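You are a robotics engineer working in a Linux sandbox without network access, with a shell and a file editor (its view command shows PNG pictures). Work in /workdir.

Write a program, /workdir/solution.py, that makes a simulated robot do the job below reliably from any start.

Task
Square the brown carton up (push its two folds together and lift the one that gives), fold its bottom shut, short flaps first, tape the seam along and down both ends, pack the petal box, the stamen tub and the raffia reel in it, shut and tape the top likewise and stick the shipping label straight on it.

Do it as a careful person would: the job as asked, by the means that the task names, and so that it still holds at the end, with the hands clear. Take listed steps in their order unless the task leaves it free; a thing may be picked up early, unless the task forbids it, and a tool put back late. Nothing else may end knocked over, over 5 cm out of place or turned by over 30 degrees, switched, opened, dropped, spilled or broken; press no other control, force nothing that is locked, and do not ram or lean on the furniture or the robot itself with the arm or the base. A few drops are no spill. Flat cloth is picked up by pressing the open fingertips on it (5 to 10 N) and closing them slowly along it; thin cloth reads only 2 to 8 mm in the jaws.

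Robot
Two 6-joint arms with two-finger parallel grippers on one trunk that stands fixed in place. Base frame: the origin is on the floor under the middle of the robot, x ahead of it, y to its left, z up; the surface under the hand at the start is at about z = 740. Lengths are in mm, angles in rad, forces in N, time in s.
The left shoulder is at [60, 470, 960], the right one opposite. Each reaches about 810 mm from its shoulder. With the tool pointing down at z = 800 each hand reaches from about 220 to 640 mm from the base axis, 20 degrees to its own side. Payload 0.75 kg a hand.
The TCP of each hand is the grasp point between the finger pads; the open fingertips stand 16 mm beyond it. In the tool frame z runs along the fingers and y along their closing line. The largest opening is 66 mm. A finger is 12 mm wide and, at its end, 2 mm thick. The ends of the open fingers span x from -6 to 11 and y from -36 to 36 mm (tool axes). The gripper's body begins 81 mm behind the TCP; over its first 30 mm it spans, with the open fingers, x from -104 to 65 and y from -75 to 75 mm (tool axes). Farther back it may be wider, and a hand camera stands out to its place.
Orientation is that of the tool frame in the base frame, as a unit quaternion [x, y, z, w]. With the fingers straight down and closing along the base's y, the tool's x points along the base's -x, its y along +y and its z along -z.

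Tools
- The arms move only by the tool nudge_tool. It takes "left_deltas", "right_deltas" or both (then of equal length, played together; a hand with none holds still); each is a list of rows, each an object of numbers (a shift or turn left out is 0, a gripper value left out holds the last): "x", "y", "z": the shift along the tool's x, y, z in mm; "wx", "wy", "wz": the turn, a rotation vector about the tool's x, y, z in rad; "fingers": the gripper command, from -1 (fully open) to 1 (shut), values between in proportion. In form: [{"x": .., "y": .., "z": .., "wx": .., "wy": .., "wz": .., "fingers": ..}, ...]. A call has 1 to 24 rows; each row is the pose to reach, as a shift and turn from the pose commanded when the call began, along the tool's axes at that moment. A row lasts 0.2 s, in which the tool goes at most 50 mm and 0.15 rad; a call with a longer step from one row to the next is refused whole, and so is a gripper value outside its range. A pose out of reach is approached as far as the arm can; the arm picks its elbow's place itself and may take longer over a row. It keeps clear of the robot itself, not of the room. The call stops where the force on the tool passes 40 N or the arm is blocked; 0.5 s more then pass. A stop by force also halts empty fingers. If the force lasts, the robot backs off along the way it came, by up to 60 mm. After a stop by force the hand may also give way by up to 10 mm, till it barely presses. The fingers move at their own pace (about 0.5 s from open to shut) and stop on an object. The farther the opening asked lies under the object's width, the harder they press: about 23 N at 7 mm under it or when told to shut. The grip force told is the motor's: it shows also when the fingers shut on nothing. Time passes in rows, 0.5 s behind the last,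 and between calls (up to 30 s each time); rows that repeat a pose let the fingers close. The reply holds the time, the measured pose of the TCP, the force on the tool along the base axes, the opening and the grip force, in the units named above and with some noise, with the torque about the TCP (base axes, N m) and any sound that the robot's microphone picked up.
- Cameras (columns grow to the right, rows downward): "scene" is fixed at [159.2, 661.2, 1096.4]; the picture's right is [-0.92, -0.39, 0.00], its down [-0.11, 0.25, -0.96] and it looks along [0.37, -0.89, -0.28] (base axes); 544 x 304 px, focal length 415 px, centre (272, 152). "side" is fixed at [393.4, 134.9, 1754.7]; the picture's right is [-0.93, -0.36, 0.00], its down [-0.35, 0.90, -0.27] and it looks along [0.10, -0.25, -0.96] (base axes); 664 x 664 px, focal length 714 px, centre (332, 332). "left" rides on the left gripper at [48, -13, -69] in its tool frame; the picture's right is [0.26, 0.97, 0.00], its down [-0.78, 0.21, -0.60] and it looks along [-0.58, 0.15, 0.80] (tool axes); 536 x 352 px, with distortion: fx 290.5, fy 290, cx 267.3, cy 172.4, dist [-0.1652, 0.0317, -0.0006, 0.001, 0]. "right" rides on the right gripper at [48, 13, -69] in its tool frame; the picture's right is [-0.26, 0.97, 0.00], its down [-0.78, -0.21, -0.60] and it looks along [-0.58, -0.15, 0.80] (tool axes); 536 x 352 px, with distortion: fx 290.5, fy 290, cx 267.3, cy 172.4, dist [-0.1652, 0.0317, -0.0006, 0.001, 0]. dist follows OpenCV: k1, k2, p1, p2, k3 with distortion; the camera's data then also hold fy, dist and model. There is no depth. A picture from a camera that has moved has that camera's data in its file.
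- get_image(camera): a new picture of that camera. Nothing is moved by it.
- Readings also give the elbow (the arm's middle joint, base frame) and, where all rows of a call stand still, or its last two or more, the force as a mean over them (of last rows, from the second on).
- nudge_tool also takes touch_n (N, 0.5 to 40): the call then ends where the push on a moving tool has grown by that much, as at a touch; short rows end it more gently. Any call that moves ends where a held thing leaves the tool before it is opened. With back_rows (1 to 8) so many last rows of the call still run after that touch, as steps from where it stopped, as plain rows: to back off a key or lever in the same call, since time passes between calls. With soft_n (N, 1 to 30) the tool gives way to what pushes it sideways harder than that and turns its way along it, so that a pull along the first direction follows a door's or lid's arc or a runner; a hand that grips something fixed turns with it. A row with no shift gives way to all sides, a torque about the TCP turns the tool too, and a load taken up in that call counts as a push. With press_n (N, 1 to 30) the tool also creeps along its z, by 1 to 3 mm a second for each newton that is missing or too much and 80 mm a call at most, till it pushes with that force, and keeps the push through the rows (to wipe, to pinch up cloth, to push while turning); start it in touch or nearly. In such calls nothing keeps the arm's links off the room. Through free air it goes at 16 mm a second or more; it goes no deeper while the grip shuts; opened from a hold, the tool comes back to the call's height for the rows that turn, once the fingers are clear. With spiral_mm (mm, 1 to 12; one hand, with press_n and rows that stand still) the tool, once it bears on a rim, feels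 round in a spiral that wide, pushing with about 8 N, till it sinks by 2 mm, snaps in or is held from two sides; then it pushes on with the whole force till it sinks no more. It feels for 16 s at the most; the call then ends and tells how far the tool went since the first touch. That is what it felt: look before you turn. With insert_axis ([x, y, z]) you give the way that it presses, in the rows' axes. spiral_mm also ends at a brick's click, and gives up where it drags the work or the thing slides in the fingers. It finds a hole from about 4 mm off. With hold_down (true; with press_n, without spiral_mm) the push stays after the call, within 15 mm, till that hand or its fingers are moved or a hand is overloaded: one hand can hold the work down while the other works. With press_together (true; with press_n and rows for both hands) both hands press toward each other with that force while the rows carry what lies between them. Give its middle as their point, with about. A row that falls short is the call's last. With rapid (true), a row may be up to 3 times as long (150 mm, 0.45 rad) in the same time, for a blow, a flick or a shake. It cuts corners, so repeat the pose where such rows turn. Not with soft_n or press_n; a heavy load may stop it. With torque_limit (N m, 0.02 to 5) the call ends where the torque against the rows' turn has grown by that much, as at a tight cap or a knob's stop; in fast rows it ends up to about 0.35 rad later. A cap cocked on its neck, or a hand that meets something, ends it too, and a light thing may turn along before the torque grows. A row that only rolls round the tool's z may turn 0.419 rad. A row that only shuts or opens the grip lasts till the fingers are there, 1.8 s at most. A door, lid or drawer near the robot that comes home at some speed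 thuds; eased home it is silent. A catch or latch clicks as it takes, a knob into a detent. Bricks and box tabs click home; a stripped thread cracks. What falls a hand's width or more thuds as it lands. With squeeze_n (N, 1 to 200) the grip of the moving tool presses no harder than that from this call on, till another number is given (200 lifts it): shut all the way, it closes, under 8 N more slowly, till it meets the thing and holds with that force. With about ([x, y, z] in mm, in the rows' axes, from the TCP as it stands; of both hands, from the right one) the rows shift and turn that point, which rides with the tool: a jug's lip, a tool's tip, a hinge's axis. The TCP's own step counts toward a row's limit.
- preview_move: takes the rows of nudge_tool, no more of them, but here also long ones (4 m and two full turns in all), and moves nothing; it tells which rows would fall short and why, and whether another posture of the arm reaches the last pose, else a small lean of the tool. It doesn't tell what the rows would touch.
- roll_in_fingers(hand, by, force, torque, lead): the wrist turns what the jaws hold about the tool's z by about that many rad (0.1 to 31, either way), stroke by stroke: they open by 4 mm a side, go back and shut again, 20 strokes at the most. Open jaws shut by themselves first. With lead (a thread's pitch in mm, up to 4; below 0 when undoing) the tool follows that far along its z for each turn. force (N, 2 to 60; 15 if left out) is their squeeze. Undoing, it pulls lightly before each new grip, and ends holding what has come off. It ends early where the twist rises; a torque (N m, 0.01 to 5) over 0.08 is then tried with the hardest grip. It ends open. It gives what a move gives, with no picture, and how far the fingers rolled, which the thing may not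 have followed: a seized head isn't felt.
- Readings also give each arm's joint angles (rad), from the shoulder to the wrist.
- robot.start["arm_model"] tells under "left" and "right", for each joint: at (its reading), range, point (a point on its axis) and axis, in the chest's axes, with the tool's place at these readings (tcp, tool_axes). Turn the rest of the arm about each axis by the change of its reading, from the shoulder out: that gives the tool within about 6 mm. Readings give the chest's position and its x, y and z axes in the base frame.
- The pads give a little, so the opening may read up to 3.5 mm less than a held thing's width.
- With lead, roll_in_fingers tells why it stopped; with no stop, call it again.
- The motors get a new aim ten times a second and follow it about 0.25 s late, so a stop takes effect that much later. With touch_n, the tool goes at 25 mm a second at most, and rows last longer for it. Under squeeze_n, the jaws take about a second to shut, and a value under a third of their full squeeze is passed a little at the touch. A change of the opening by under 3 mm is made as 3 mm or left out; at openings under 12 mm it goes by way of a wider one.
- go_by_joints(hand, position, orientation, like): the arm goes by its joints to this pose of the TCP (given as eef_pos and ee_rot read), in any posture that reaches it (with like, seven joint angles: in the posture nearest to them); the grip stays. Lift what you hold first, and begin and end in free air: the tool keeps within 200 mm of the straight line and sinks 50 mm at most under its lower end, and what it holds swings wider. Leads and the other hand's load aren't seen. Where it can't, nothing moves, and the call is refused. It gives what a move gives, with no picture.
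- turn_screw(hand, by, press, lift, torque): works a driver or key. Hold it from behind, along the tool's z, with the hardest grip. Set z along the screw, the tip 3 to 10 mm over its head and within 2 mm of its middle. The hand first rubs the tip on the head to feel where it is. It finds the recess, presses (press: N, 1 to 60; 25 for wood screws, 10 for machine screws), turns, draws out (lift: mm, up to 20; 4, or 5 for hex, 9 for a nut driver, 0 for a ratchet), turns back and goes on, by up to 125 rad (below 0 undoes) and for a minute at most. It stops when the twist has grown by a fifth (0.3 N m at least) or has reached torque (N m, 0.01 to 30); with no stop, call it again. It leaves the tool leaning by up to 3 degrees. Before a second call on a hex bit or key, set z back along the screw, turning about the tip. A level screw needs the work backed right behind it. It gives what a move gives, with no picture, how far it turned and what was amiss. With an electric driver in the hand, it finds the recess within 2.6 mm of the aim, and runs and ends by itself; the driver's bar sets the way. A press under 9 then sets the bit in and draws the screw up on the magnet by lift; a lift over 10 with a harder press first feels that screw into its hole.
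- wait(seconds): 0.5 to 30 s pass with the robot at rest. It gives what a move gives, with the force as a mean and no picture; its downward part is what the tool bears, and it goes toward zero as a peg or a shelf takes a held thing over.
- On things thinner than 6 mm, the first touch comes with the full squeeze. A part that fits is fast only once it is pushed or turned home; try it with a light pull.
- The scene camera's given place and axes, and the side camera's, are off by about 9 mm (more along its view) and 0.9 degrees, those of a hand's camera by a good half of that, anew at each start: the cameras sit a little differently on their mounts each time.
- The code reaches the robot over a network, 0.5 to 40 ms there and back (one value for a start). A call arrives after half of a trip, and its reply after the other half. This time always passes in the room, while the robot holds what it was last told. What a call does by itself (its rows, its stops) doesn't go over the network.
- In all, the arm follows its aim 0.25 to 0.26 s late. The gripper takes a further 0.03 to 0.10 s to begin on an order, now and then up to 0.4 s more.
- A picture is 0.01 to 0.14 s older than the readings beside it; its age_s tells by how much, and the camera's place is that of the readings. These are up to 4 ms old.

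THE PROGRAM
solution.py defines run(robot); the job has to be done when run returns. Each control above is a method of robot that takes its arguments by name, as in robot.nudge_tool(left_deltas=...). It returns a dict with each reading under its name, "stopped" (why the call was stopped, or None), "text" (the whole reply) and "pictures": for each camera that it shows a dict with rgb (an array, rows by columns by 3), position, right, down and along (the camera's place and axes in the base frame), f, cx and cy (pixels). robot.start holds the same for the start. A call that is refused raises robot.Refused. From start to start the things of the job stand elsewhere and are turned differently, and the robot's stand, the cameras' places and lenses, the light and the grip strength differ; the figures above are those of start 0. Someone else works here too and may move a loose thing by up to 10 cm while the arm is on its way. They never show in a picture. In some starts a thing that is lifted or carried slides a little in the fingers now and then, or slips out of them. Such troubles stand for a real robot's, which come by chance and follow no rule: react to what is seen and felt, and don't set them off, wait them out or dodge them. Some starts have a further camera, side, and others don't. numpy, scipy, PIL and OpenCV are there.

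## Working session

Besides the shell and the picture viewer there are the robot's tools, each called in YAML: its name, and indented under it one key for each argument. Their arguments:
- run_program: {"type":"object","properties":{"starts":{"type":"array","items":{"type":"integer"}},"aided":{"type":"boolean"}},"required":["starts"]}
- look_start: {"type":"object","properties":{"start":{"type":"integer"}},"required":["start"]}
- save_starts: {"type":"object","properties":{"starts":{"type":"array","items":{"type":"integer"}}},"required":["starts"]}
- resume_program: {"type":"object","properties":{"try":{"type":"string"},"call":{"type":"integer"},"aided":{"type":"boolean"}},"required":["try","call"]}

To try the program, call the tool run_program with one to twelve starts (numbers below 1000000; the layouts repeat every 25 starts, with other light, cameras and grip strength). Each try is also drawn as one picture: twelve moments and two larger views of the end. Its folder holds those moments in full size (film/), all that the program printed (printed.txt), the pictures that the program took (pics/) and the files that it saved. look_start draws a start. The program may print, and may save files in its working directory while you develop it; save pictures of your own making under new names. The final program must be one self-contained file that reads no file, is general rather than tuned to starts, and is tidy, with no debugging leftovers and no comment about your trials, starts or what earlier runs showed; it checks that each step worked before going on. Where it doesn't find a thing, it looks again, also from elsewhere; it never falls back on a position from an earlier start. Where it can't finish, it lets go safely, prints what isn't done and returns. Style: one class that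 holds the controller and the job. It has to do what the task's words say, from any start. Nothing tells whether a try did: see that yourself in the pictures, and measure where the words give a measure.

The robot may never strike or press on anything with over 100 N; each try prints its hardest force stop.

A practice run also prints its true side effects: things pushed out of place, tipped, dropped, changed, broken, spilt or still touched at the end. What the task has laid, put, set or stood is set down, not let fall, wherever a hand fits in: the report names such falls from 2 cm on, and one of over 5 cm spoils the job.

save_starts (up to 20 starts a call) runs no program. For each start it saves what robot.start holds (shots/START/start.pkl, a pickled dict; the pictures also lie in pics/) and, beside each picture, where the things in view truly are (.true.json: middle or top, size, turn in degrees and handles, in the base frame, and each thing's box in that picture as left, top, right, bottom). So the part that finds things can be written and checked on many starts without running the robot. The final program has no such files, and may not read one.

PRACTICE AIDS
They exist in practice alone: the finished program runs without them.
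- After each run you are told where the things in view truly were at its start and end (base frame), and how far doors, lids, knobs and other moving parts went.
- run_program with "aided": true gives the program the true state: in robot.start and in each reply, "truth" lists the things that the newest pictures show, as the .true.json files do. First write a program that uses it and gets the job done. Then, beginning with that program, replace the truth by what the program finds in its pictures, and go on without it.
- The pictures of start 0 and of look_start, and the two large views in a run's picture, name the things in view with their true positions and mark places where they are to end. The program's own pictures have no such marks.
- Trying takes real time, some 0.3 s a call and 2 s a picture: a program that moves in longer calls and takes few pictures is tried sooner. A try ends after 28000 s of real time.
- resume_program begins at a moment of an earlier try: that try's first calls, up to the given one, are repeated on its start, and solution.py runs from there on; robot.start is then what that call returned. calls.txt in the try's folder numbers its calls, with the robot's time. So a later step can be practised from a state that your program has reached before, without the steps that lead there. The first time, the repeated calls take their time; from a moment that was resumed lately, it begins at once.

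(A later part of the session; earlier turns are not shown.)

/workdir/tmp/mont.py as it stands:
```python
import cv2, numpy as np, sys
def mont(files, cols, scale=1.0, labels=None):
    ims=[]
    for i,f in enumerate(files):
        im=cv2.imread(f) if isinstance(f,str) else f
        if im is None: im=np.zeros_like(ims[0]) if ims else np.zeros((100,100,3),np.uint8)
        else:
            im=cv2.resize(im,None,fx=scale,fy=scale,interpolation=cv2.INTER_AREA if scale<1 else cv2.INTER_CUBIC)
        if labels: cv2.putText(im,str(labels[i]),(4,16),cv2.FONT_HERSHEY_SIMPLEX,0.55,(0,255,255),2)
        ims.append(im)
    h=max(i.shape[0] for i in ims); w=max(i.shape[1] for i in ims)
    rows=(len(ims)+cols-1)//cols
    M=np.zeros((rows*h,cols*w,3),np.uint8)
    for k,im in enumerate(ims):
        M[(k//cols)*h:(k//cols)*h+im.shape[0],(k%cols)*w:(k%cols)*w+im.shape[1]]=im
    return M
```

View /workdir/tmp/a.png

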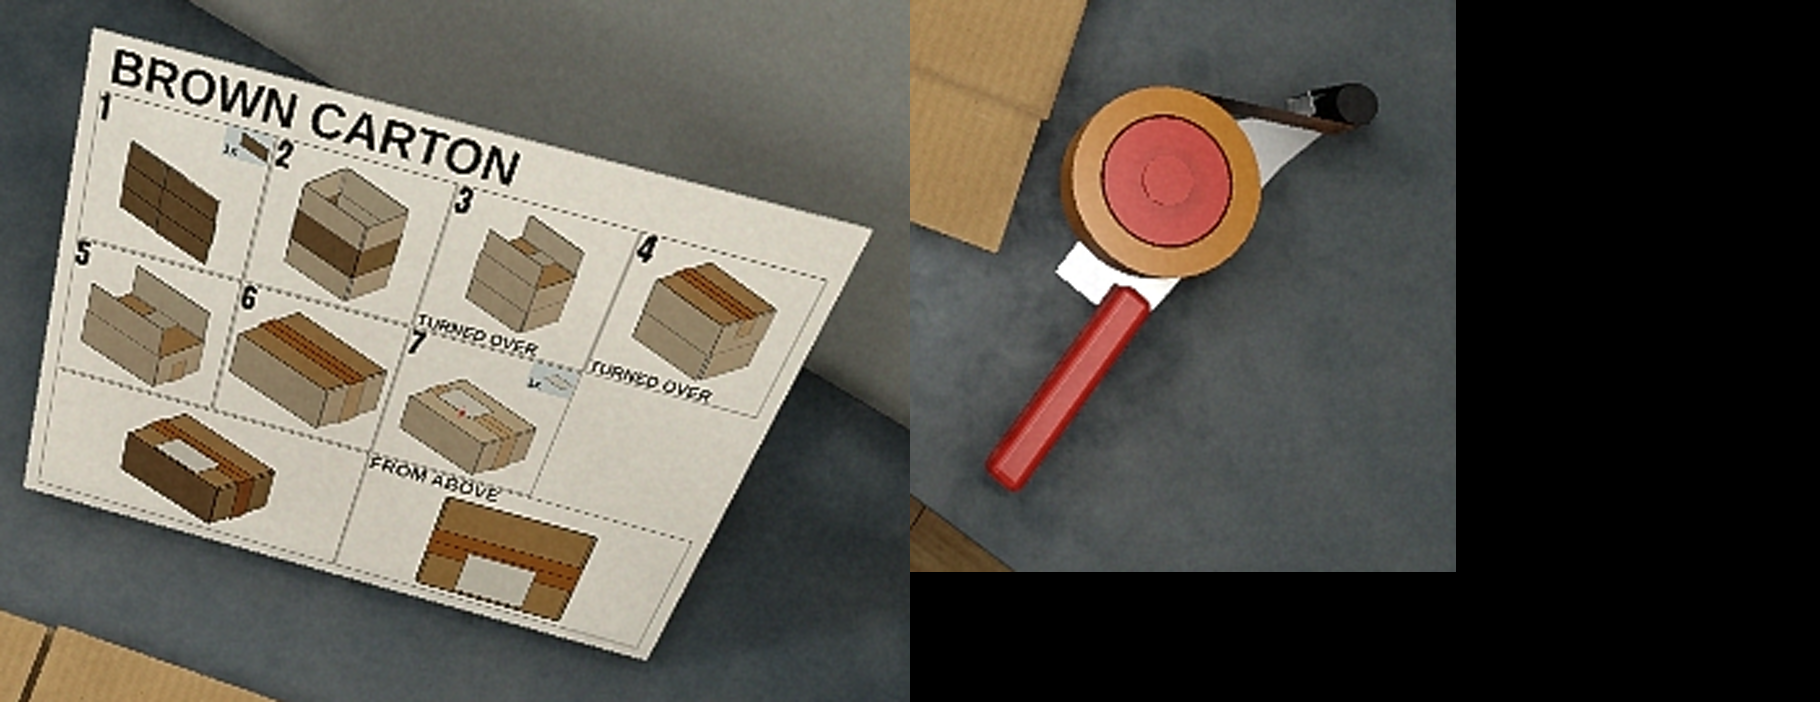

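View /workdir/tmp/m2.png

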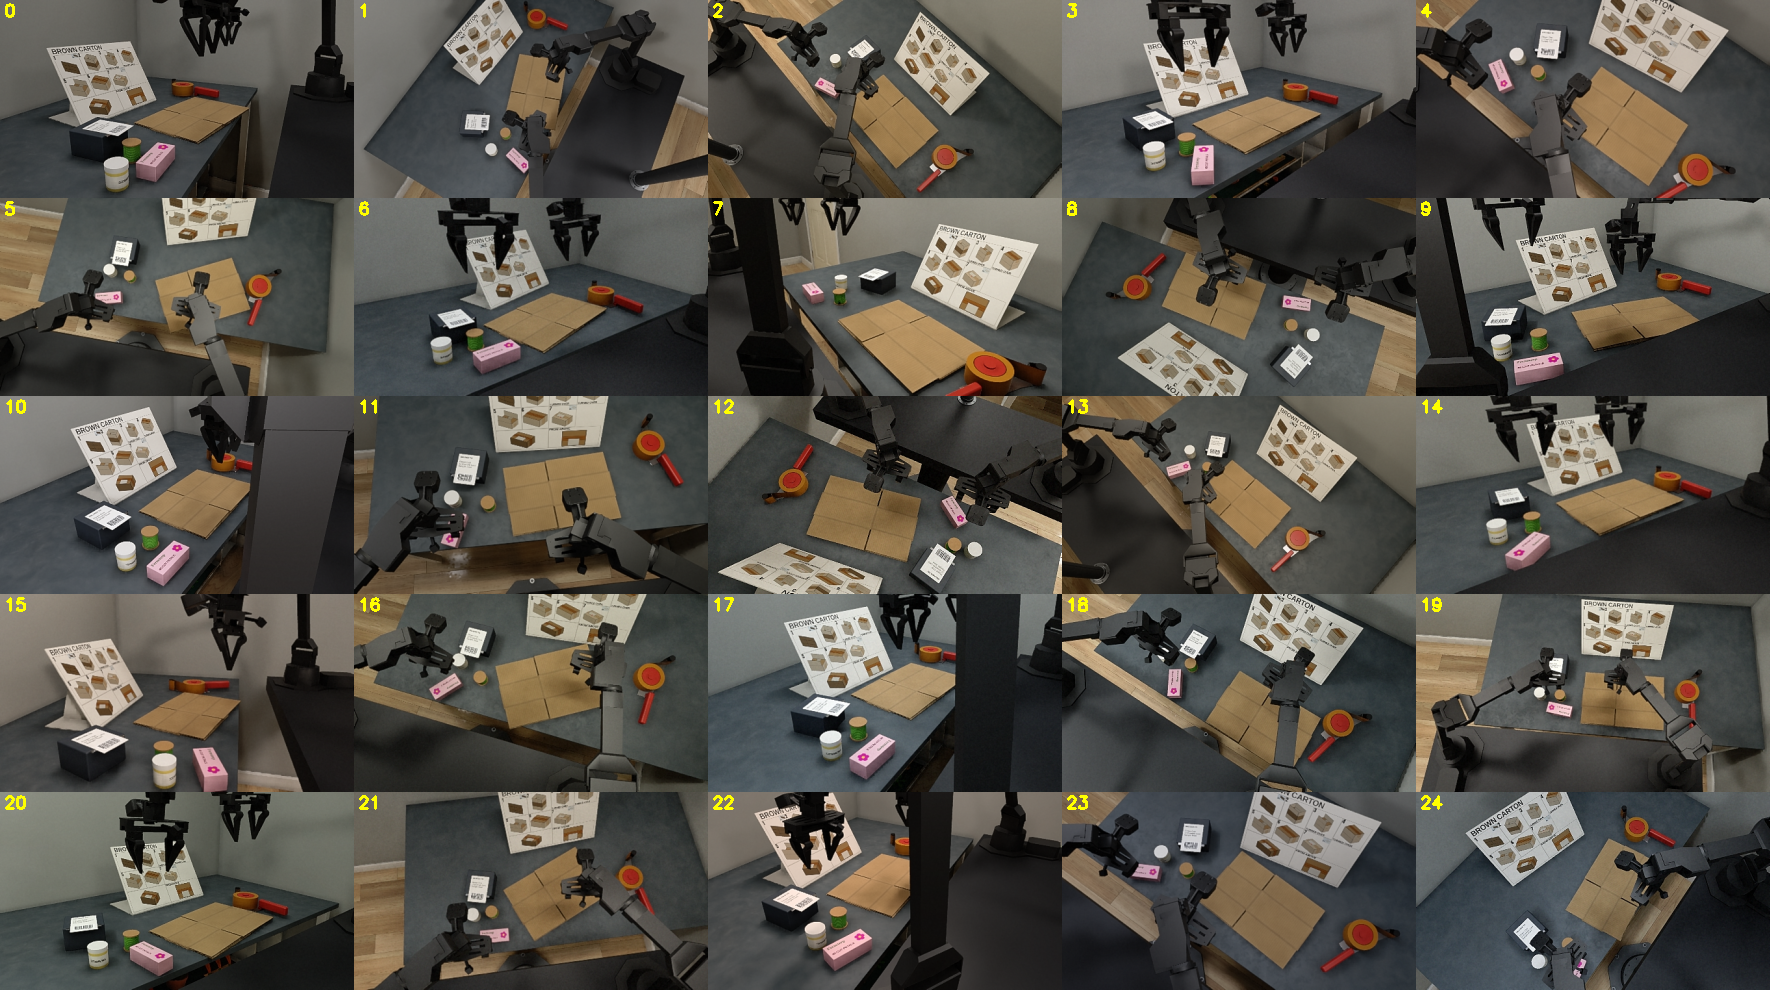

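```bash
cd /workdir; python3 - <<'E'
import json,pickle
for s in [10,22]:
    T={}
    for c in ['scene','side','left','right']:
        for t in json.load(open(f'/workdir/shots/{s}/pics/000_{c}.true.json'))['things']: T[t['name']]=t
    for n,t in sorted(T.items()):
        t.pop('box',None); print(t)
    print()
d=pickle.load(open(f'/workdir/shots/10/start.pkl','rb'))
print(d['arm_model'])
E
```

```text
{'name': 'brown carton', 'centre': [485.0, -115.0, 742.0], 'size': [240.0, 101.0, 4.0], 'yaw': -90.0, 'tilt': 0, 'foot_top_z': [740.0, 743.0]}
{'name': 'brown carton back bottom flap', 'centre': [391.0, -285.0, 752.0], 'handles': [[357.0, -324.0, 752.0]], 'moves': 'turns', 'axis': [0.0, -1.0, 0.0], 'pivot': [434.0, -285.0, 752.0], 'now': 0.0, 'shut_open': [90.0, 0.0]}
{'name': 'brown carton back top flap', 'centre': [579.0, -285.0, 752.0], 'handles': [[614.0, -285.0, 752.0]], 'moves': 'turns', 'axis': [0.0, 1.0, 0.0], 'pivot': [536.0, -285.0, 752.0], 'now': 0.0, 'shut_open': [90.0, 0.0]}
{'name': 'brown carton back wall', 'centre': [485.0, -285.0, 752.0], 'moves': 'turns', 'axis': [-1.0, 0.0, 0.0], 'pivot': [485.0, -405.0, 750.0], 'now': 178.0, 'shut_open': [90.0, 0.0]}
{'name': 'brown carton front bottom flap', 'centre': [391.0, -115.0, 742.0], 'handles': [[356.0, -76.0, 742.0]], 'moves': 'turns', 'axis': [0.0, 1.0, 0.0], 'pivot': [434.0, -115.0, 742.0], 'now': 0.0, 'shut_open': [90.0, 0.0]}
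{'name': 'brown carton front top flap', 'centre': [579.0, -115.0, 742.0], 'handles': [[614.0, -115.0, 742.0]], 'moves': 'turns', 'axis': [0.0, -1.0, 0.0], 'pivot': [536.0, -115.0, 742.0], 'now': 0.0, 'shut_open': [90.0, 0.0]}
{'name': 'brown carton inside', 'top': [440.0, -115.0, 828.0], 'size': [228.0, 158.0], 'yaw': -90.0}
{'name': 'brown carton left bottom flap', 'centre': [395.0, -80.0, 749.0], 'handles': [[360.0, -107.0, 750.0]], 'moves': 'turns', 'axis': [0.0, -1.0, 0.03], 'pivot': [438.0, -80.0, 749.0], 'now': 0.0, 'shut_open': [90.0, 0.0]}
{'name': 'brown carton left top flap', 'centre': [575.0, -80.0, 749.0], 'handles': [[610.0, -80.0, 749.0]], 'moves': 'turns', 'axis': [0.0, 1.0, -0.03], 'pivot': [532.0, -80.0, 749.0], 'now': 0.0, 'shut_open': [90.0, 0.0]}
{'name': 'brown carton left wall', 'centre': [485.0, -80.0, 749.0], 'moves': 'turns', 'axis': [-1.0, 0.0, 0.0], 'pivot': [485.0, -165.0, 750.0], 'now': 2.0, 'shut_open': [90.0, 0.0]}
{'name': 'label feeder', 'centre': [625.0, 155.0, 777.0], 'size': [120.0, 118.0, 75.0], 'yaw': -90.0, 'tilt': 0, 'foot_top_z': [740.0, 815.0]}
{'name': 'petal box', 'centre': [375.0, 160.0, 760.0], 'size': [120.0, 52.0, 40.0], 'yaw': -90.0, 'tilt': 0, 'foot_top_z': [740.0, 780.0]}
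{'name': 'raffia reel', 'centre': [475.0, 115.0, 765.0], 'size': [48.0, 48.0, 51.0], 'yaw': -90.0, 'tilt': 0, 'foot_top_z': [740.0, 791.0]}
{'name': 'red tape gun', 'centre': [510.0, -519.0, 769.0], 'size': [307.0, 125.0, 58.0], 'yaw': 0.0, 'tilt': 0, 'foot_top_z': [740.0, 798.0], 'handles': [[416.0, -537.0, 769.0]]}
{'name': 'shipping label', 'centre': [599.0, 155.0, 815.0], 'size': [76.0, 114.0, 0.0], 'yaw': -90.0, 'tilt': 0, 'foot_top_z': [814.0, 816.0]}
{'name': 'stamen tub', 'centre': [475.0, 215.0, 769.0], 'size': [53.0, 53.0, 58.0], 'yaw': -90.0, 'tilt': 0, 'foot_top_z': [740.0, 798.0]}

{'name': 'brown carton', 'centre': [435.0, -15.0, 742.0], 'size': [240.0, 101.0, 4.0], 'yaw': -90.0, 'tilt': 0, 'foot_top_z': [740.0, 743.0]}
{'name': 'brown carton back bottom flap', 'centre': [341.0, -185.0, 752.0], 'handles': [[306.0, -224.0, 752.0]], 'moves': 'turns', 'axis': [0.0, -1.0, 0.0], 'pivot': [384.0, -185.0, 752.0], 'now': 0.0, 'shut_open': [90.0, 0.0]}
{'name': 'brown carton back top flap', 'centre': [529.0, -185.0, 752.0], 'handles': [[564.0, -185.0, 752.0]], 'moves': 'turns', 'axis': [0.0, 1.0, 0.0], 'pivot': [486.0, -185.0, 752.0], 'now': 0.0, 'shut_open': [90.0, 0.0]}
{'name': 'brown carton back wall', 'centre': [435.0, -185.0, 752.0], 'moves': 'turns', 'axis': [-1.0, 0.0, 0.0], 'pivot': [435.0, -305.0, 750.0], 'now': 178.0, 'shut_open': [90.0, 0.0]}
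{'name': 'brown carton front bottom flap', 'centre': [341.0, -15.0, 742.0], 'handles': [[306.0, 24.0, 742.0]], 'moves': 'turns', 'axis': [0.0, 1.0, 0.0], 'pivot': [384.0, -15.0, 742.0], 'now': 0.0, 'shut_open': [90.0, 0.0]}
{'name': 'brown carton front top flap', 'centre': [529.0, -15.0, 742.0], 'handles': [[564.0, -15.0, 742.0]], 'moves': 'turns', 'axis': [0.0, -1.0, 0.0], 'pivot': [486.0, -15.0, 742.0], 'now': 0.0, 'shut_open': [90.0, 0.0]}
{'name': 'brown carton inside', 'top': [390.0, -15.0, 828.0], 'size': [228.0, 158.0], 'yaw': -90.0}
{'name': 'brown carton left bottom flap', 'centre': [345.0, 20.0, 749.0], 'handles': [[310.0, -7.0, 750.0]], 'moves': 'turns', 'axis': [0.0, -1.0, 0.03], 'pivot': [388.0, 20.0, 749.0], 'now': 0.0, 'shut_open': [90.0, 0.0]}
{'name': 'brown carton left top flap', 'centre': [525.0, 20.0, 749.0], 'handles': [[560.0, 20.0, 749.0]], 'moves': 'turns', 'axis': [0.0, 1.0, -0.03], 'pivot': [482.0, 20.0, 749.0], 'now': 0.0, 'shut_open': [90.0, 0.0]}
{'name': 'brown carton left wall', 'centre': [435.0, 20.0, 749.0], 'moves': 'turns', 'axis': [-1.0, 0.0, 0.0], 'pivot': [435.0, -65.0, 750.0], 'now': 2.0, 'shut_open': [90.0, 0.0]}
{'name': 'label feeder', 'centre': [575.0, 255.0, 777.0], 'size': [120.0, 118.0, 75.0], 'yaw': -90.0, 'tilt': 0, 'foot_top_z': [740.0, 815.0]}
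{'name': 'petal box', 'centre': [327.0, 303.0, 760.0], 'size': [120.0, 52.0, 40.0], 'yaw': -109.0, 'tilt': 0, 'foot_top_z': [740.0, 780.0]}
{'name': 'raffia reel', 'centre': [425.0, 215.0, 765.0], 'size': [48.0, 48.0, 51.0], 'yaw': -90.0, 'tilt': 0, 'foot_top_z': [740.0, 791.0]}
{'name': 'red tape gun', 'centre': [460.0, -419.0, 769.0], 'size': [307.0, 125.0, 58.0], 'yaw': 0.0, 'tilt': 0, 'foot_top_z': [740.0, 798.0], 'handles': [[366.0, -437.0, 769.0]]}
{'name': 'shipping label', 'centre': [549.0, 255.0, 815.0], 'size': [76.0, 114.0, 0.0], 'yaw': -90.0, 'tilt': 0, 'foot_top_z': [814.0, 816.0]}
{'name': 'stamen tub', 'centre': [425.0, 315.0, 769.0], 'size': [53.0, 53.0, 58.0], 'yaw': -90.0, 'tilt': 0, 'foot_top_z': [740.0, 798.0]}

{'left': {'at': [1.04318, 0.1789, 0.0, 1.27933, 0.00035, 1.69454, 1.04179], 'range': [[-3.05433, 3.05433], [-1.81514, 1.22173], [0.0, 0.0], [0.03491, 3.10669], [-3.05433, 3.05433], [-1.8326, 2.19911], [-3.05433, 3.05433]], 'point': [[60.0, 470.0, -48.1], [60.0, 470.0, 0.0], [60.0, 470.0, 0.0], [116.4, 373.3, 284.6], [216.5, 201.6, 307.1], [266.5, 115.7, 318.3], [265.9, 116.7, 213.6]], 'axis': [[0.0, 0.0, -1.0], [0.864, 0.5035, 0.0], [0.0, 0.0, 0.0], [0.864, 0.5035, 0.0], [-0.5003, 0.8585, -0.1124], [0.864, 0.5035, -0.0003], [0.0059, -0.0095, 0.9999]], 'slides': [False, False, False, False, False, False, False], 'tcp': [265.4, 117.6, 118.6], 'tool_axes': [[-1.0, 0.0005, 0.0051], [0.0005, 1.0, 0.0095], [-0.0051, 0.0095, -0.9999]]}, 'right': {'at': [0.76917, 0.37664, 0.0, 1.36101, 0.00262, 1.41494, 0.76707], 'range': [[-3.05433, 3.05433], [-1.81514, 1.22173], [0.0, 0.0], [0.03491, 3.10669], [-3.05433, 3.05433], [-1.8326, 2.19911], [-3.05433, 3.05433]], 'point': [[60.0, -470.0, -48.0], [60.0, -470.0, 0.0], [60.0, -470.0, 0.0], [179.1, -354.7, 257.1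], [320.8, -217.6, 223.8], [391.6, -149.0, 207.2], [390.6, -149.6, 102.5]], 'axis': [[0.0, 0.0, 1.0], [-0.6955, 0.7185, 0.0], [0.0, 0.0, 0.0], [-0.6955, 0.7185, 0.0], [0.7085, 0.6859, -0.1661], [-0.6952, 0.7188, 0.0026], [-0.0098, -0.0058, -0.9999]], 'slides': [False, False, False, False, False, False, False], 'tcp': [389.7, -150.1, 7.5], 'tool_axes': [[-1.0, -0.0008, 0.009], [-0.0008, 1.0, -0.0057], [-0.009, -0.0058, -0.9999]]}}
```

look_start:
  start: 10

```text
time_s: 0.0
left_eef_pos: [265.2, 117.7, 1078.5]
left_ee_rot: [0.0, 1.0, 0.004, -0.003]
left_wrist_force: [0.1, -0.7, -0.1]
left_ft_torque: [-0.01, -0.01, 0.0]
left_gripper_width: 65.9
left_gripper_force: 0.1
left_joint angles: [1.044, 0.178, 0.0, 1.279, 0.0, 1.695, 1.042]
left_elbow: [115.9, 373.1, 1245.0]
right_eef_pos: [389.9, -150.0, 967.6]
right_ee_rot: [-0.001, 1.0, -0.003, -0.004]
right_wrist_force: [-0.6, 0.1, -0.7]
right_ft_torque: [-0.01, -0.01, 0.0]
right_gripper_width: 65.9
right_gripper_force: 0.1
right_joint angles: [0.77, 0.377, 0.0, 1.361, 0.003, 1.415, 0.768]
right_elbow: [179.2, -354.9, 1217.2]
chest position: [-0.0, -0.0, 959.9]
chest axes: [[1.0, 0.0004, 0.0], [-0.0004, 1.0, 0.0], [0.0, 0.0, 1.0]]
pictures: runs/003_start10/pics/000_scene.png, runs/003_start10/pics/000_right.png, runs/003_start10/pics/000_left.png, runs/003_start10/pics/000_side.png
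```

View /workdir/runs/003_start10/pics/000_side.png

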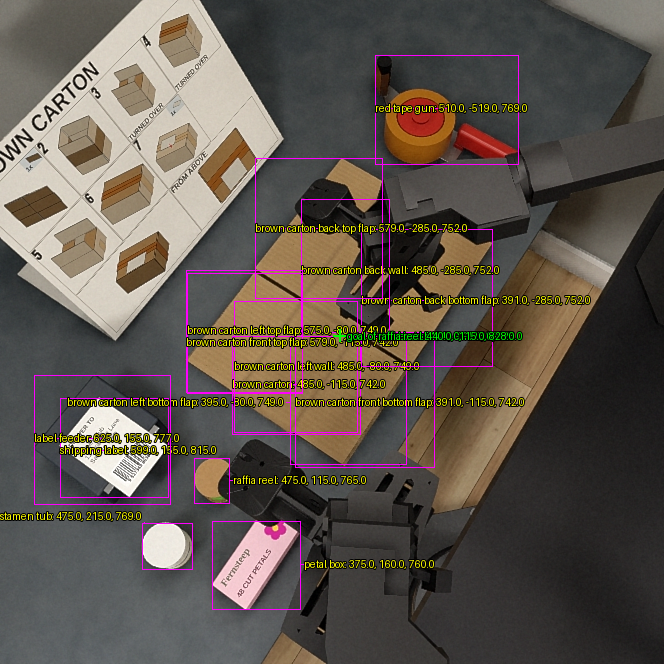

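```bash
mkdir -p /workdir/dev; cd /workdir; cat > dev/lib.py <<'E'
import numpy as np, cv2, pickle, json
from scipy.spatial.transform import Rotation as Rot
np.set_printoptions(precision=1, suppress=True, linewidth=170)
A=np.array
def unit(v):
    v=A(v,float); return v/np.linalg.norm(v)
def rv(axis,deg): return Rot.from_rotvec(unit(axis)*np.radians(deg)).as_matrix()
def Rz(d): return rv([0,0,1],d)
def Ry(d): return rv([0,1,0],d)
def Rx(d): return rv([1,0,0],d)
def logR(R): return Rot.from_matrix(R).as_rotvec()
def expR(w): return Rot.from_rotvec(w).as_matrix()
def frame(z,x=None,y=None):
    z=unit(z)
    if x is not None:
        x=unit(A(x,float)-z*np.dot(x,z)); y=np.cross(z,x)
    else:
        y=unit(A(y,float)-z*np.dot(y,z)); x=np.cross(y,z)
    return np.column_stack([x,y,z])
DOWN=frame([0,0,-1],x=[-1,0,0])
HANDS=('left','right')

class Dev:
    def __init__(s,robot):
        s.robot=robot; s.r=robot.start; s.n=0; s.shots=[]
        s.cmd={h:s.pose(h) for h in HANDS}
        s.grip={h:None for h in HANDS}
        s.truth={}
        s.note(s.r)
    def note(s,r):
        s.r=r
        for t in r.get('truth',[]) if isinstance(r.get('truth',[]),list) else r['truth'].get('things',[]):
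            s.truth[t['name']]=t
    def pose(s,h,r=None):
        r=r or s.r
        return A(r[h+'_eef_pos'],float), Rot.from_quat(r[h+'_ee_rot']).as_matrix()
    def path(s,h,way,step,turn):
        p,R=s.cmd[h]; out=[]; g=s.grip[h]
        for w in way:
            p1=p if w[0] is None else A(w[0],float); R1=R if w[1] is None else w[1]
            if len(w)>2 and w[2] is not None: g=w[2]
            wv=logR(R.T@R1)
            out.append((p,R,p1,wv,g,max(1,int(np.ceil(max(np.linalg.norm(p1-p)/step,np.linalg.norm(wv)/turn)-1e-9)))))
            p,R=p1,R1
        return out
    def move(s,left=None,right=None,step=40,turn=0.13,show=True,**kw):
        ways={h:w for h,w in (('left',left),('right',right)) if w is not None}
        ways={h:([w] if isinstance(w,tuple) else w) for h,w in ways.items()}
        m=max(len(w) for w in ways.values())
        segs={h:s.path(h,w+[(None,None)]*(m-len(w)),step,turn) for h,w in ways.items()}
        rows={h:[] for h in ways}
        for i in range(m):
            n=max(segs[h][i][5] for h in ways)
            for h in ways:
                p,R,p1,wv,g,_=segs[h][i]
                for k in range(1,n+1): rows[h].append((p+(p1-p)*k/n,R@expR(wv*k/n),g))
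        N=len(next(iter(rows.values())))
        for a in range(0,N,24):
            args={}
            for h in ways:
                p0,R0=s.cmd[h]; L=[]
                for p,R,g in rows[h][a:a+24]:
                    d=R0.T@(p-p0); w=logR(R0.T@R)
                    row=dict(zip(('x','y','z','wx','wy','wz'),[float(v) for v in (*d,*w)]))
                    if g is not None: row['fingers']=float(g)
                    L.append(row)
                args[h+'_deltas']=L
            r=s.robot.nudge_tool(**args,**kw); s.note(r); s.n+=1
            for h in ways:
                p,R,g=rows[h][a:a+24][-1]; s.cmd[h]=(p,R); s.grip[h]=g
            if r['stopped']:
                print('STOPPED',r['stopped'])
                for h in ways: s.cmd[h]=s.pose(h)
                break
        if show: s.show(ways)
        return s.r
    def show(s,hands=HANDS):
        for h in hands:
            p,R=s.pose(h); pc,Rc=s.cmd[h]
            print(f"[{s.n}] t={s.r['time_s']:.0f} {h[0]} p={p} e={p-pc} er={np.degrees(logR(R@Rc.T))} F={A(s.r[h+'_wrist_force'])} w={s.r[h+'_gripper_width']} g={s.r[h+'_gripper_force']}", s.r.get('sound') or '')
    def look(s,cam,name=None):
        r=s.robot.get_image(camera=cam); s.note(r); s.n+=1
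        pic=r['pictures'][cam]
        if name:
            cv2.imwrite(f'{name}.png',pic['rgb'][:,:,::-1])
            pickle.dump(dict(pic=pic,r={k:v for k,v in r.items() if k!='pictures'}),open(f'{name}.pkl','wb'))
        return pic
    def camto(s,h,target,dist,along,roll=0):
        """tool pose that puts the hand camera at dist from target, looking along `along`"""
        sg=1 if h=='left' else -1
        ca=unit([-0.58,0.15*sg,0.80]); cp=A([48,-13*sg,-69.])
        return ca,cp
E
cat > dev/mk.sh <<'E'
#!/bin/bash
cat /workdir/dev/lib.py "$@" > /workdir/solution.py
E
chmod +x dev/mk.sh
cat > dev/e1.py <<'E'
def run(robot):
    d=Dev(robot)
    print([k for k in robot.start])
    print(dir(robot))
    r=d.move(right=([400,-520,900],DOWN))
    print(r['text']); print(list(r), list(r['pictures']))
    d.look('right','g1'); print(d.r['text'])
    d.move(right=([520,-500,850],DOWN)); d.look('right','g2')
    d.move(right=([590,-490,840],DOWN)); d.look('right','g3')
    d.move(right=[([560,-420,860],Rz(-80)@DOWN)]); d.look('right','g4')
    d.move(right=[([610,-440,810],Rz(-80)@Ry(-25)@DOWN)]); d.look('right','g5')
    d.move(right=[([600,-480,900],DOWN),([600,-610,880],Rz(80)@DOWN),([610,-590,810],Rz(80)@Ry(-25)@DOWN)]); d.look('right','g6')
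    d.move(right=[([560,-590,900],Rz(80)@DOWN),([490,-600,850],Rz(80)@DOWN)]); d.look('right','g7')
    d.move(right=[([490,-500,900],DOWN)])
    print(d.truth)
E
dev/mk.sh dev/e1.py
```

```text
(no output)
```

run_program:
  starts: [10]
  aided: true

```text
start 10: the program ran to its end; ended at 20 s after 16 calls; force stops 0; side effects: none; picture: runs/004_start10/film.png
truly, at the start (base frame, mm): brown carton middle [485.0, -115.0, 742.0], turned -90.0 degrees; petal box middle [375.0, 160.0, 760.0], turned -90.0 degrees; brown carton inside top [440.0, -115.0, 828.0], turned -90.0 degrees; stamen tub middle [475.0, 215.0, 769.0], turned -90.0 degrees; raffia reel middle [475.0, 115.0, 765.0], turned -90.0 degrees; shipping label middle [599.0, 155.0, 815.0], turned -90.0 degrees; brown carton front bottom flap middle [391.0, -115.0, 742.0], turned to 0.0 degrees (shut 90.0, open 0.0); brown carton left bottom flap middle [395.0, -80.0, 749.0], turned to 0.0 degrees (shut 90.0, open 0.0); brown carton left wall middle [485.0, -80.0, 749.0], turned to 2.0 degrees (shut 90.0, open 0.0); brown carton back bottom flap middle [391.0, -285.0, 752.0], turned to 0.0 degrees (shut 90.0, open 0.0); brown carton back wall middle [485.0, -285.0, 752.0], turned to 178.0 degrees (shut 90.0, open 0.0); brown carton left top flap middle [575.0, -80.0, 749.0], turned to 0.0 degrees (shut 90.0, open 0.0); brown carton front top flap middle [579.0, -115.0, 742.0], turned to 0.0 degrees (shut 90.0, open 0.0); brown carton back top flap middle [579.0, -285.0, 752.0], turned to 0.0 degrees (shut 90.0, open 0.0); label feeder middle [625.0, 155.0, 777.0], turned -90.0 degrees; red tape gun middle [510.0, -519.0, 769.0], turned 0.0 degrees
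truly, at the end (base frame, mm): brown carton middle [485.0, -115.0, 742.0], turned -90.0 degrees; petal box middle [375.0, 160.0, 760.0], turned -90.0 degrees; brown carton inside top [440.0, -115.0, 828.0], turned -90.0 degrees; stamen tub middle [475.0, 215.0, 769.0], turned -90.0 degrees; raffia reel middle [475.0, 115.0, 765.0], turned -90.0 degrees; shipping label middle [599.0, 155.0, 815.0], turned -90.0 degrees; red tape gun middle [510.0, -519.0, 769.0], turned 0.0 degrees; brown carton right wall middle [485.0, -320.0, 745.0], turned to 2.0 degrees (shut 90.0, open 0.0); brown carton back wall middle [485.0, -285.0, 752.0], turned to 178.0 degrees (shut 90.0, open 0.0); brown carton back top flap middle [579.0, -285.0, 752.0], turned to 0.0 degrees (shut 90.0, open 0.0); brown carton back bottom flap middle [391.0, -285.0, 752.0], turned to 0.0 degrees (shut 90.0, open 0.0); brown carton left bottom flap middle [395.0, -80.0, 749.0], turned to 0.0 degrees (shut 90.0, open 0.0); brown carton front top flap middle [579.0, -115.0, 742.0], turned to 0.0 degrees (shut 90.0, open 0.0); brown carton front bottom flap middle [391.0, -115.0, 742.0], turned to 0.0 degrees (shut 90.0, open 0.0); brown carton left wall middle [485.0, -80.0, 749.0], turned to 2.0 degrees (shut 90.0, open 0.0); brown carton left top flap middle [575.0, -80.0, 749.0], turned to 0.0 degrees (shut 90.0, open 0.0)
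truly, parts that move: brown carton front bottom flap turns from 90 (shut) to 0 (open) degrees: 0 at the start, 0 to 0 on the way, 0 at the end; brown carton left bottom flap turns from 90 (shut) to 0 (open) degrees: 0 at the start, 0 to 0 on the way, 0 at the end; brown carton left wall turns from 90 (shut) to 0 (open) degrees: 2 at the start, 2 to 2 on the way, 2 at the end; brown carton back bottom flap turns from 90 (shut) to 0 (open) degrees: 0 at the start, 0 to 0 on the way, 0 at the end; brown carton back wall turns from 90 (shut) to 0 (open) degrees: 178 at the start, 178 to 178 on the way, 178 at the end; brown carton left top flap turns from 90 (shut) to 0 (open) degrees: 0 at the start, 0 to 0 on the way, 0 at the end; brown carton front top flap turns from 90 (shut) to 0 (open) degrees: 0 at the start, 0 to 0 on the way, 0 at the end; brown carton back top flap turns from 90 (shut) to 0 (open) degrees: 0 at the start, 0 to 0 on the way, 0 at the end
wn carton back bottom flap': {'name': 'brown carton back bottom flap', 'centre': [391.0, -285.0, 752.0], 'handles': [[357.0, -324.0, 752.0]], 'moves': 'turns', 'axis': [0.0, -1.0, 0.0], 'pivot': [434.0, -285.0, 752.0], 'now': 0.0, 'shut_open': [90.0, 0.0]}, 'brown carton back wall': {'name': 'brown carton back wall', 'centre': [485.0, -285.0, 752.0], 'moves': 'turns', 'axis': [-1.0, 0.0, 0.0], 'pivot': [485.0, -405.0, 750.0], 'now': 178.0, 'shut_open': [90.0, 0.0]}, 'brown carton left top flap': {'name': 'brown carton left top flap', 'centre': [575.0, -80.0, 749.0], 'handles': [[610.0, -80.0, 749.0]], 'moves': 'turns', 'axis': [0.0, 1.0, -0.03], 'pivot': [532.0, -80.0, 749.0], 'now': 0.0, 'shut_open': [90.0, 0.0]}, 'brown carton front top flap': {'name': 'brown carton front top flap', 'centre': [579.0, -115.0, 742.0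], 'handles': [[614.0, -115.0, 742.0]], 'moves': 'turns', 'axis': [0.0, -1.0, 0.0], 'pivot': [536.0, -115.0, 742.0], 'now': 0.0, 'shut_open': [90.0, 0.0]}, 'brown carton back top flap': {'name': 'brown carton back top flap', 'centre': [579.0, -285.0, 752.0], 'handles': [[614.0, -285.0, 752.0]], 'moves': 'turns', 'axis': [0.0, 1.0, 0.0], 'pivot': [536.0, -285.0, 752.0], 'now': 0.0, 'shut_open': [90.0, 0.0]}, 'label feeder': {'name': 'label feeder', 'centre': [625.0, 155.0, 777.0], 'size': [120.0, 118.0, 75.0], 'yaw': -90.0, 'tilt': 0, 'foot_top_z': [740.0, 815.0]}, 'red tape gun': {'name': 'red tape gun', 'centre': [510.0, -519.0, 769.0], 'size': [307.0, 125.0, 58.0], 'yaw': 0.0, 'tilt': 0, 'foot_top_z': [740.0, 798.0], 'handles': [[416.0, -537.0, 769.0]]}, 'brown carton right bottom flap': {'name': 'brown carton right bottom flap', 'centre': [395.0, -320.0, 745.0], 'handles': [[360.0, -293.0, 744.0]], 'moves': 'turns', 'axis': [0.0, 1.0, -0.03], 'pivot': [438.0, -320.0, 745.0], 'now': -0.0, 'shut_open': [90.0, 0.0]}, 'brown carton right wall': {'name': 'brown carton right wall', 'centre': [485.0, -320.0, 745.0], 'moves': 'turns', 'axis': [-1.0, 0.0, 0.0], 'pivot': [485.0, -235.0, 743.0], 'now': 2.0, 'shut_open': [90.0, 0.0]}, 'brown carton right top flap': {'name': 'brown carton right top flap', 'centre': [575.0, -320.0, 745.0], 'handles': [[610.0, -320.0, 745.0]], 'moves': 'turns', 'axis': [0.0, -1.0, 0.03], 'pivot': [532.0, -320.0, 745.0], 'now': -0.0, 'shut_open': [90.0, 0.0]}, 'carton leaflet': {'name': 'carton leaflet', 'centre': [820.0, -175.0, 873.0], 'size': [420.0, 193.0, 265.0], 'yaw': -90.0, 'tilt': 0, 'foot_top_z': [740.0, 1005.0]}}
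```

```bash
cd /workdir; ls runs/004_start10 runs/004_start10/*/ | head -70; cut -c1-600 runs/004_start10/printed.txt | head -70; cat runs/004_start10/calls.txt | cut -c1-200 | head -5
python3 -c "
import sys; sys.path.insert(0,'tmp')
from mont import *
cv2.imwrite('tmp/a.png',mont([f'runs/004_start10/g{i}.png' for i in range(1,8)],3,1.1,list(range(1,8))))
"
```

```text
runs/004_start10:
calls.txt
film
film.png
g1.pkl
g1.png
g2.pkl
g2.png
g3.pkl
g3.png
g4.pkl
g4.png
g5.pkl
g5.png
g6.pkl
g6.png
g7.pkl
g7.png
pics
printed.txt
solution.py

runs/004_start10/film/:
00_0s.png
01_0s.png
02_8s.png
03_8s.png
04_8s.png
05_14s.png
06_14s.png
07_20s.png
08_20s.png
09_20s.png
10_20s.png
11_20s.png

runs/004_start10/pics/:
000_left.json
000_left.png
000_right.json
000_right.png
000_scene.json
000_scene.png
000_side.json
000_side.png
002_right.json
002_right.png
004_right.json
004_right.png
006_right.json
006_right.png
009_right.json
009_right.png
011_right.json
011_right.png
015_right.json
015_right.png
017_right.json
017_right.png
['stopped', 'text', 'time_s', 'left_eef_pos', 'left_ee_rot', 'left_wrist_force', 'left_ft_torque', 'left_gripper_width', 'left_gripper_force', 'left_joint angles', 'left_elbow', 'right_eef_pos', 'right_ee_rot', 'right_wrist_force', 'right_ft_torque', 'right_gripper_width', 'right_gripper_force', 'right_joint angles', 'right_elbow', 'chest position', 'chest axes', 'truth', 'pictures', 'arm_model']
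['Refused', '__class__', '__delattr__', '__dict__', '__dir__', '__doc__', '__eq__', '__firstlineno__', '__format__', '__ge__', '__getattr__', '__getattribute__', '__getstate__', '__gt__', '__hash__', '__init__', '__init_subclass__', '__le__', '__lt__', '__module__', '__ne__', '__new__', '__reduce__', '__reduce_ex__', '__repr__', '__setattr__', '__sizeof__', '__static_attributes__', '__str__', '__subclasshook__', '__weakref__', '_answer', '_n', 'start']
[1] t=3 r p=[ 398.7 -514.7  901.2] e=[-1.3  5.3  1.2] er=[ 0.7 -0.2  0.2] F=[-2.3  0.3  2.4] w=65.9 g=0.0 
time_s: 2.6
left_eef_pos: [265.2, 117.6, 1078.7]
left_ee_rot: [0.0, 1.0, 0.005, -0.003]
left_wrist_force: [-0.5, 1.0, -1.5]
left_ft_torque: [-0.13, -0.09, -0.04]
left_gripper_width: 65.9
left_gripper_force: 0.2
left_joint angles: [1.044, 0.18, 0.0, 1.279, 0.0, 1.695, 1.042]
left_elbow: [115.9, 373.1, 1245.0]
right_eef_pos: [398.7, -514.7, 901.2]
right_ee_rot: [-0.002, 1.0, 0.006, 0.002]
right_wrist_force: [-2.3, 0.3, 2.4]
right_ft_torque: [0.0, 0.18, -0.03]
right_gripper_width: 65.9
right_gripper_force: 0.0
right_joint angles: [-0.14, 0.08, 0.0, 2.026, 0.014, 1.033, -0.152]
right_elbow: [143.0, -482.2, 1254.0]
right joints allow a turn about the tool's z of: [3.142, -2.793]
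chest position: [-0.0, -0.0, 959.9]
chest axes: [[1.0, 0.0, 0.0], [0.0, 1.0, 0.0], [0.0, 0.0, 1.0]]
['stopped', 'text', 'time_s', 'left_eef_pos', 'left_ee_rot', 'left_wrist_force', 'left_ft_torque', 'left_gripper_width', 'left_gripper_force', 'left_joint angles', 'left_elbow', 'right_eef_pos', 'right_ee_rot', 'right_wrist_force', 'right_ft_torque', 'right_gripper_width', 'right_gripper_force', 'right_joint angles', 'right_elbow', "right joints allow a turn about the tool's z of", 'chest position', 'chest axes', 'truth', 'pictures'] []
taken
[3] t=4 r p=[ 514.9 -496.5  849.8] e=[-5.1  3.5 -0.2] er=[ 0.9 -0.2  0.1] F=[-7.4 -0.6 -0.5] w=65.9 g=0.0 
[5] t=5 r p=[ 586.2 -489.4  841.9] e=[-3.8  0.6  1.9] er=[1. 0. 0.] F=[-10.1   0.3  -0.2] w=65.9 g=0.1 
[7] t=8 r p=[ 556.6 -419.6  844.2] e=[ -3.4   0.4 -15.8] er=[ 0.7  1.8 -0. ] F=[11.6  0.8 -1. ] w=65.9 g=0.1 
[9] t=9 r p=[ 607.7 -436.4  810.9] e=[-2.3  3.6  0.9] er=[1.3 0.3 0.1] F=[-11.2  -2.4   1.1] w=65.9 g=0.0 
[12] t=15 r p=[ 608.4 -586.   807.9] e=[-1.6  4.  -2.1] er=[ 0.5  0.3 -0.2] F=[-12.4   4.4   1. ] w=65.9 g=0.0 
[14] t=17 r p=[ 491.8 -595.9  834.4] e=[  1.8   4.1 -15.6] er=[ 1.6  1.8 -0.2] F=[ 8.6 -2.  -2. ] w=65.9 g=0.1 
[16] t=20 r p=[ 489.2 -498.8  886.8] e=[ -0.8   1.2 -13.2] er=[1.1 1.1 0.1] F=[ 6.4 -0.7 -2.7] w=65.9 g=0.0 
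{'brown carton': {'name': 'brown carton', 'centre': [485.0, -115.0, 742.0], 'size': [240.0, 101.0, 4.0], 'yaw': -90.0, 'tilt': 0, 'foot_top_z': [740.0, 743.0]}, 'petal box': {'name': 'petal box', 'centre': [375.0, 160.0, 760.0], 'size': [120.0, 52.0, 40.0], 'yaw': -90.0, 'tilt': 0, 'foot_top_z': [740.0, 780.0]}, 'brown carton inside': {'name': 'brown carton inside', 'top': [440.0, -115.0, 828.0], 'size': [228.0, 158.0], 'yaw': -90.0}, 'stamen tub': {'name': 'stamen tub', 'centre': [475.0, 215.0, 769.0], 'size': [53.0, 53.0, 58.0], 'yaw': -90.0, 'tilt': 0, 'foot_top_z': [740.0, 798.0]}, 'raffia
1 2.6 s nudge_tool
2 2.6 s get_image
3 3.9 s nudge_tool
4 3.9 s get_image
5 4.8 s nudge_tool
```

View /workdir/tmp/a.png

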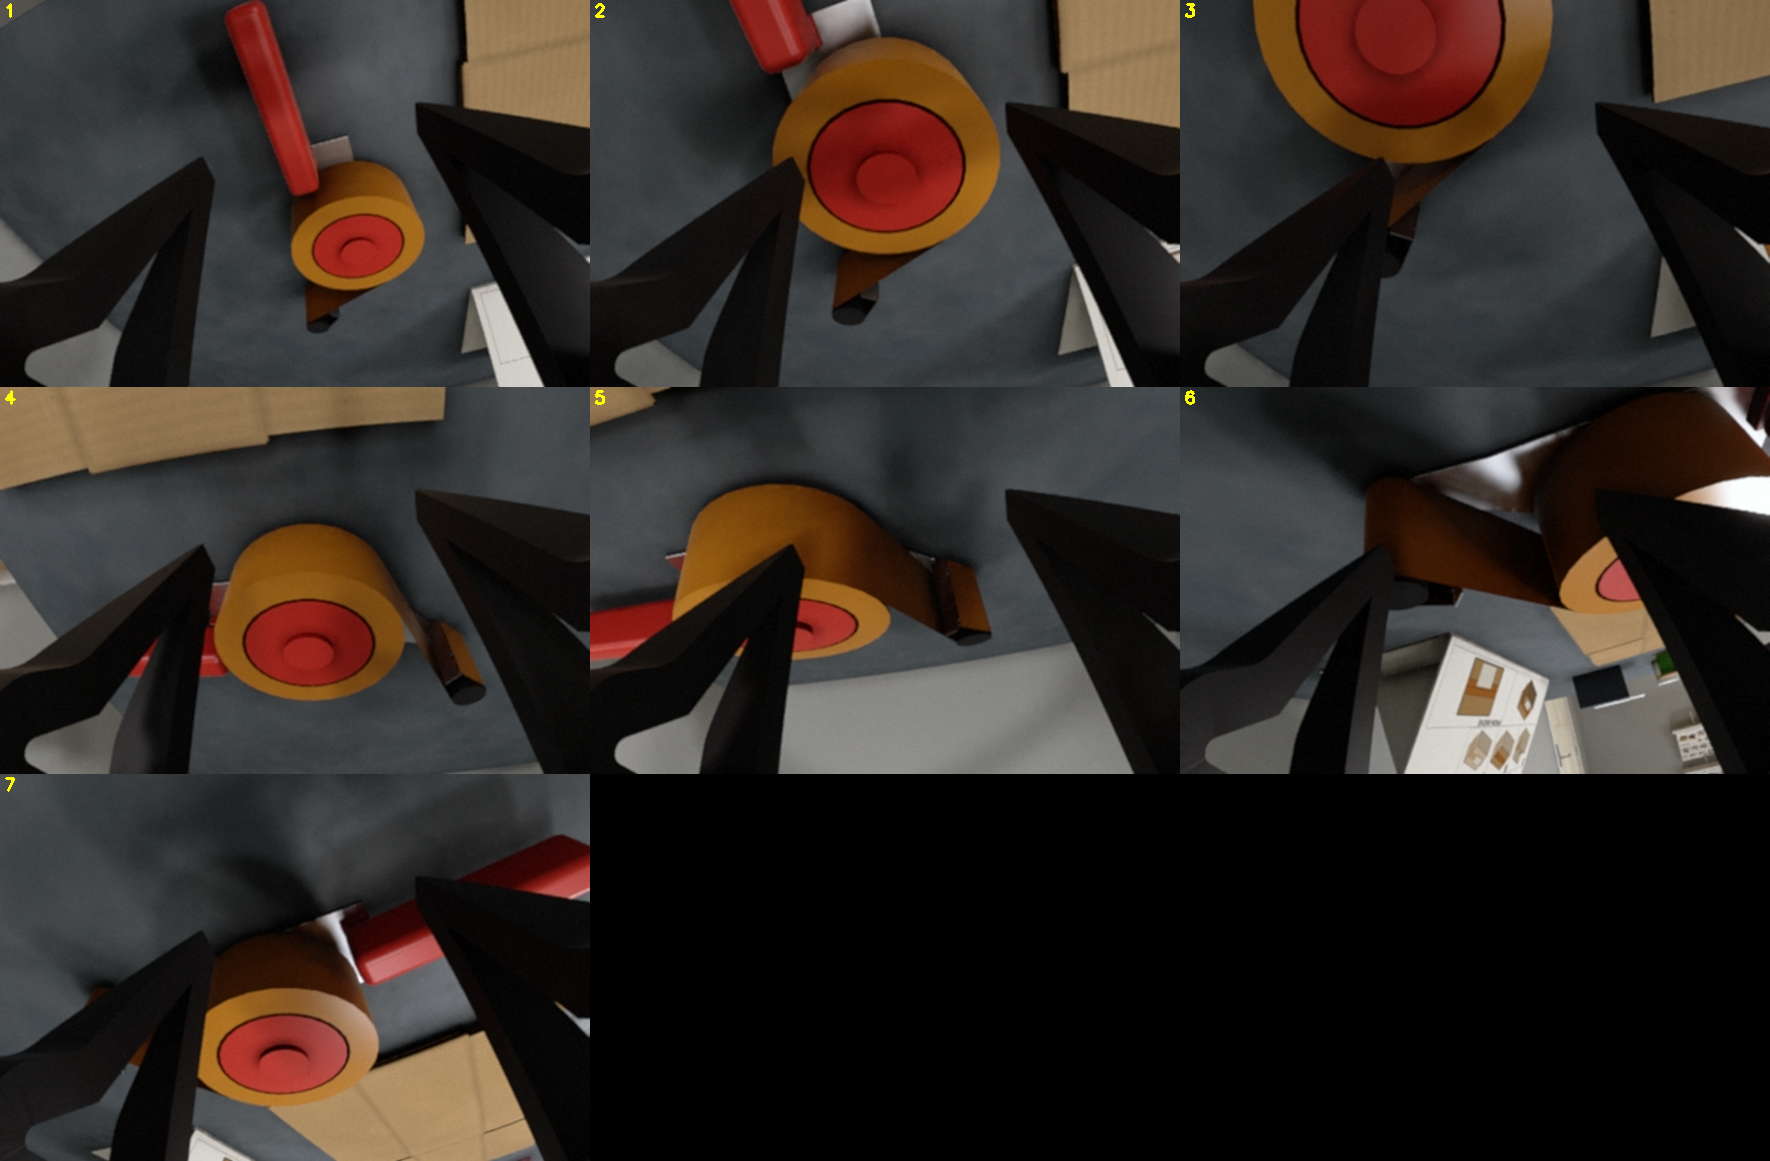

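```bash
cd /workdir; python3 -c "
import sys; sys.path.insert(0,'tmp')
from mont import *
def g(im): return (255*(im/255.)**0.5).astype(np.uint8)
L=[g(cv2.imread('runs/004_start10/g4.png')[180:310,340:470]),g(cv2.imread('runs/004_start10/g5.png')[125:255,260:390]),g(cv2.imread('runs/004_start10/g3.png')[130:260,150:280]),g(cv2.imread('runs/004_start10/g2.png')[180:310,190:320]),g(cv2.imread('shots/6/pics/000_side.png')[390:455,500:565]),g(cv2.imread('shots/7/pics/000_side.png')[485:550,580:645])]
L=[cv2.resize(i,(520,520),interpolation=cv2.INTER_CUBIC) for i in L]
cv2.imwrite('tmp/a.png',mont(L,3,1))
"; python3 -c "
import cv2; print(cv2.imread('/workdir/runs/004_start10/film.png').shape, cv2.imread('/workdir/runs/004_start10/film/02_8s.png').shape)"
```

```text
(1000, 1280, 3) (400, 640, 3)
```

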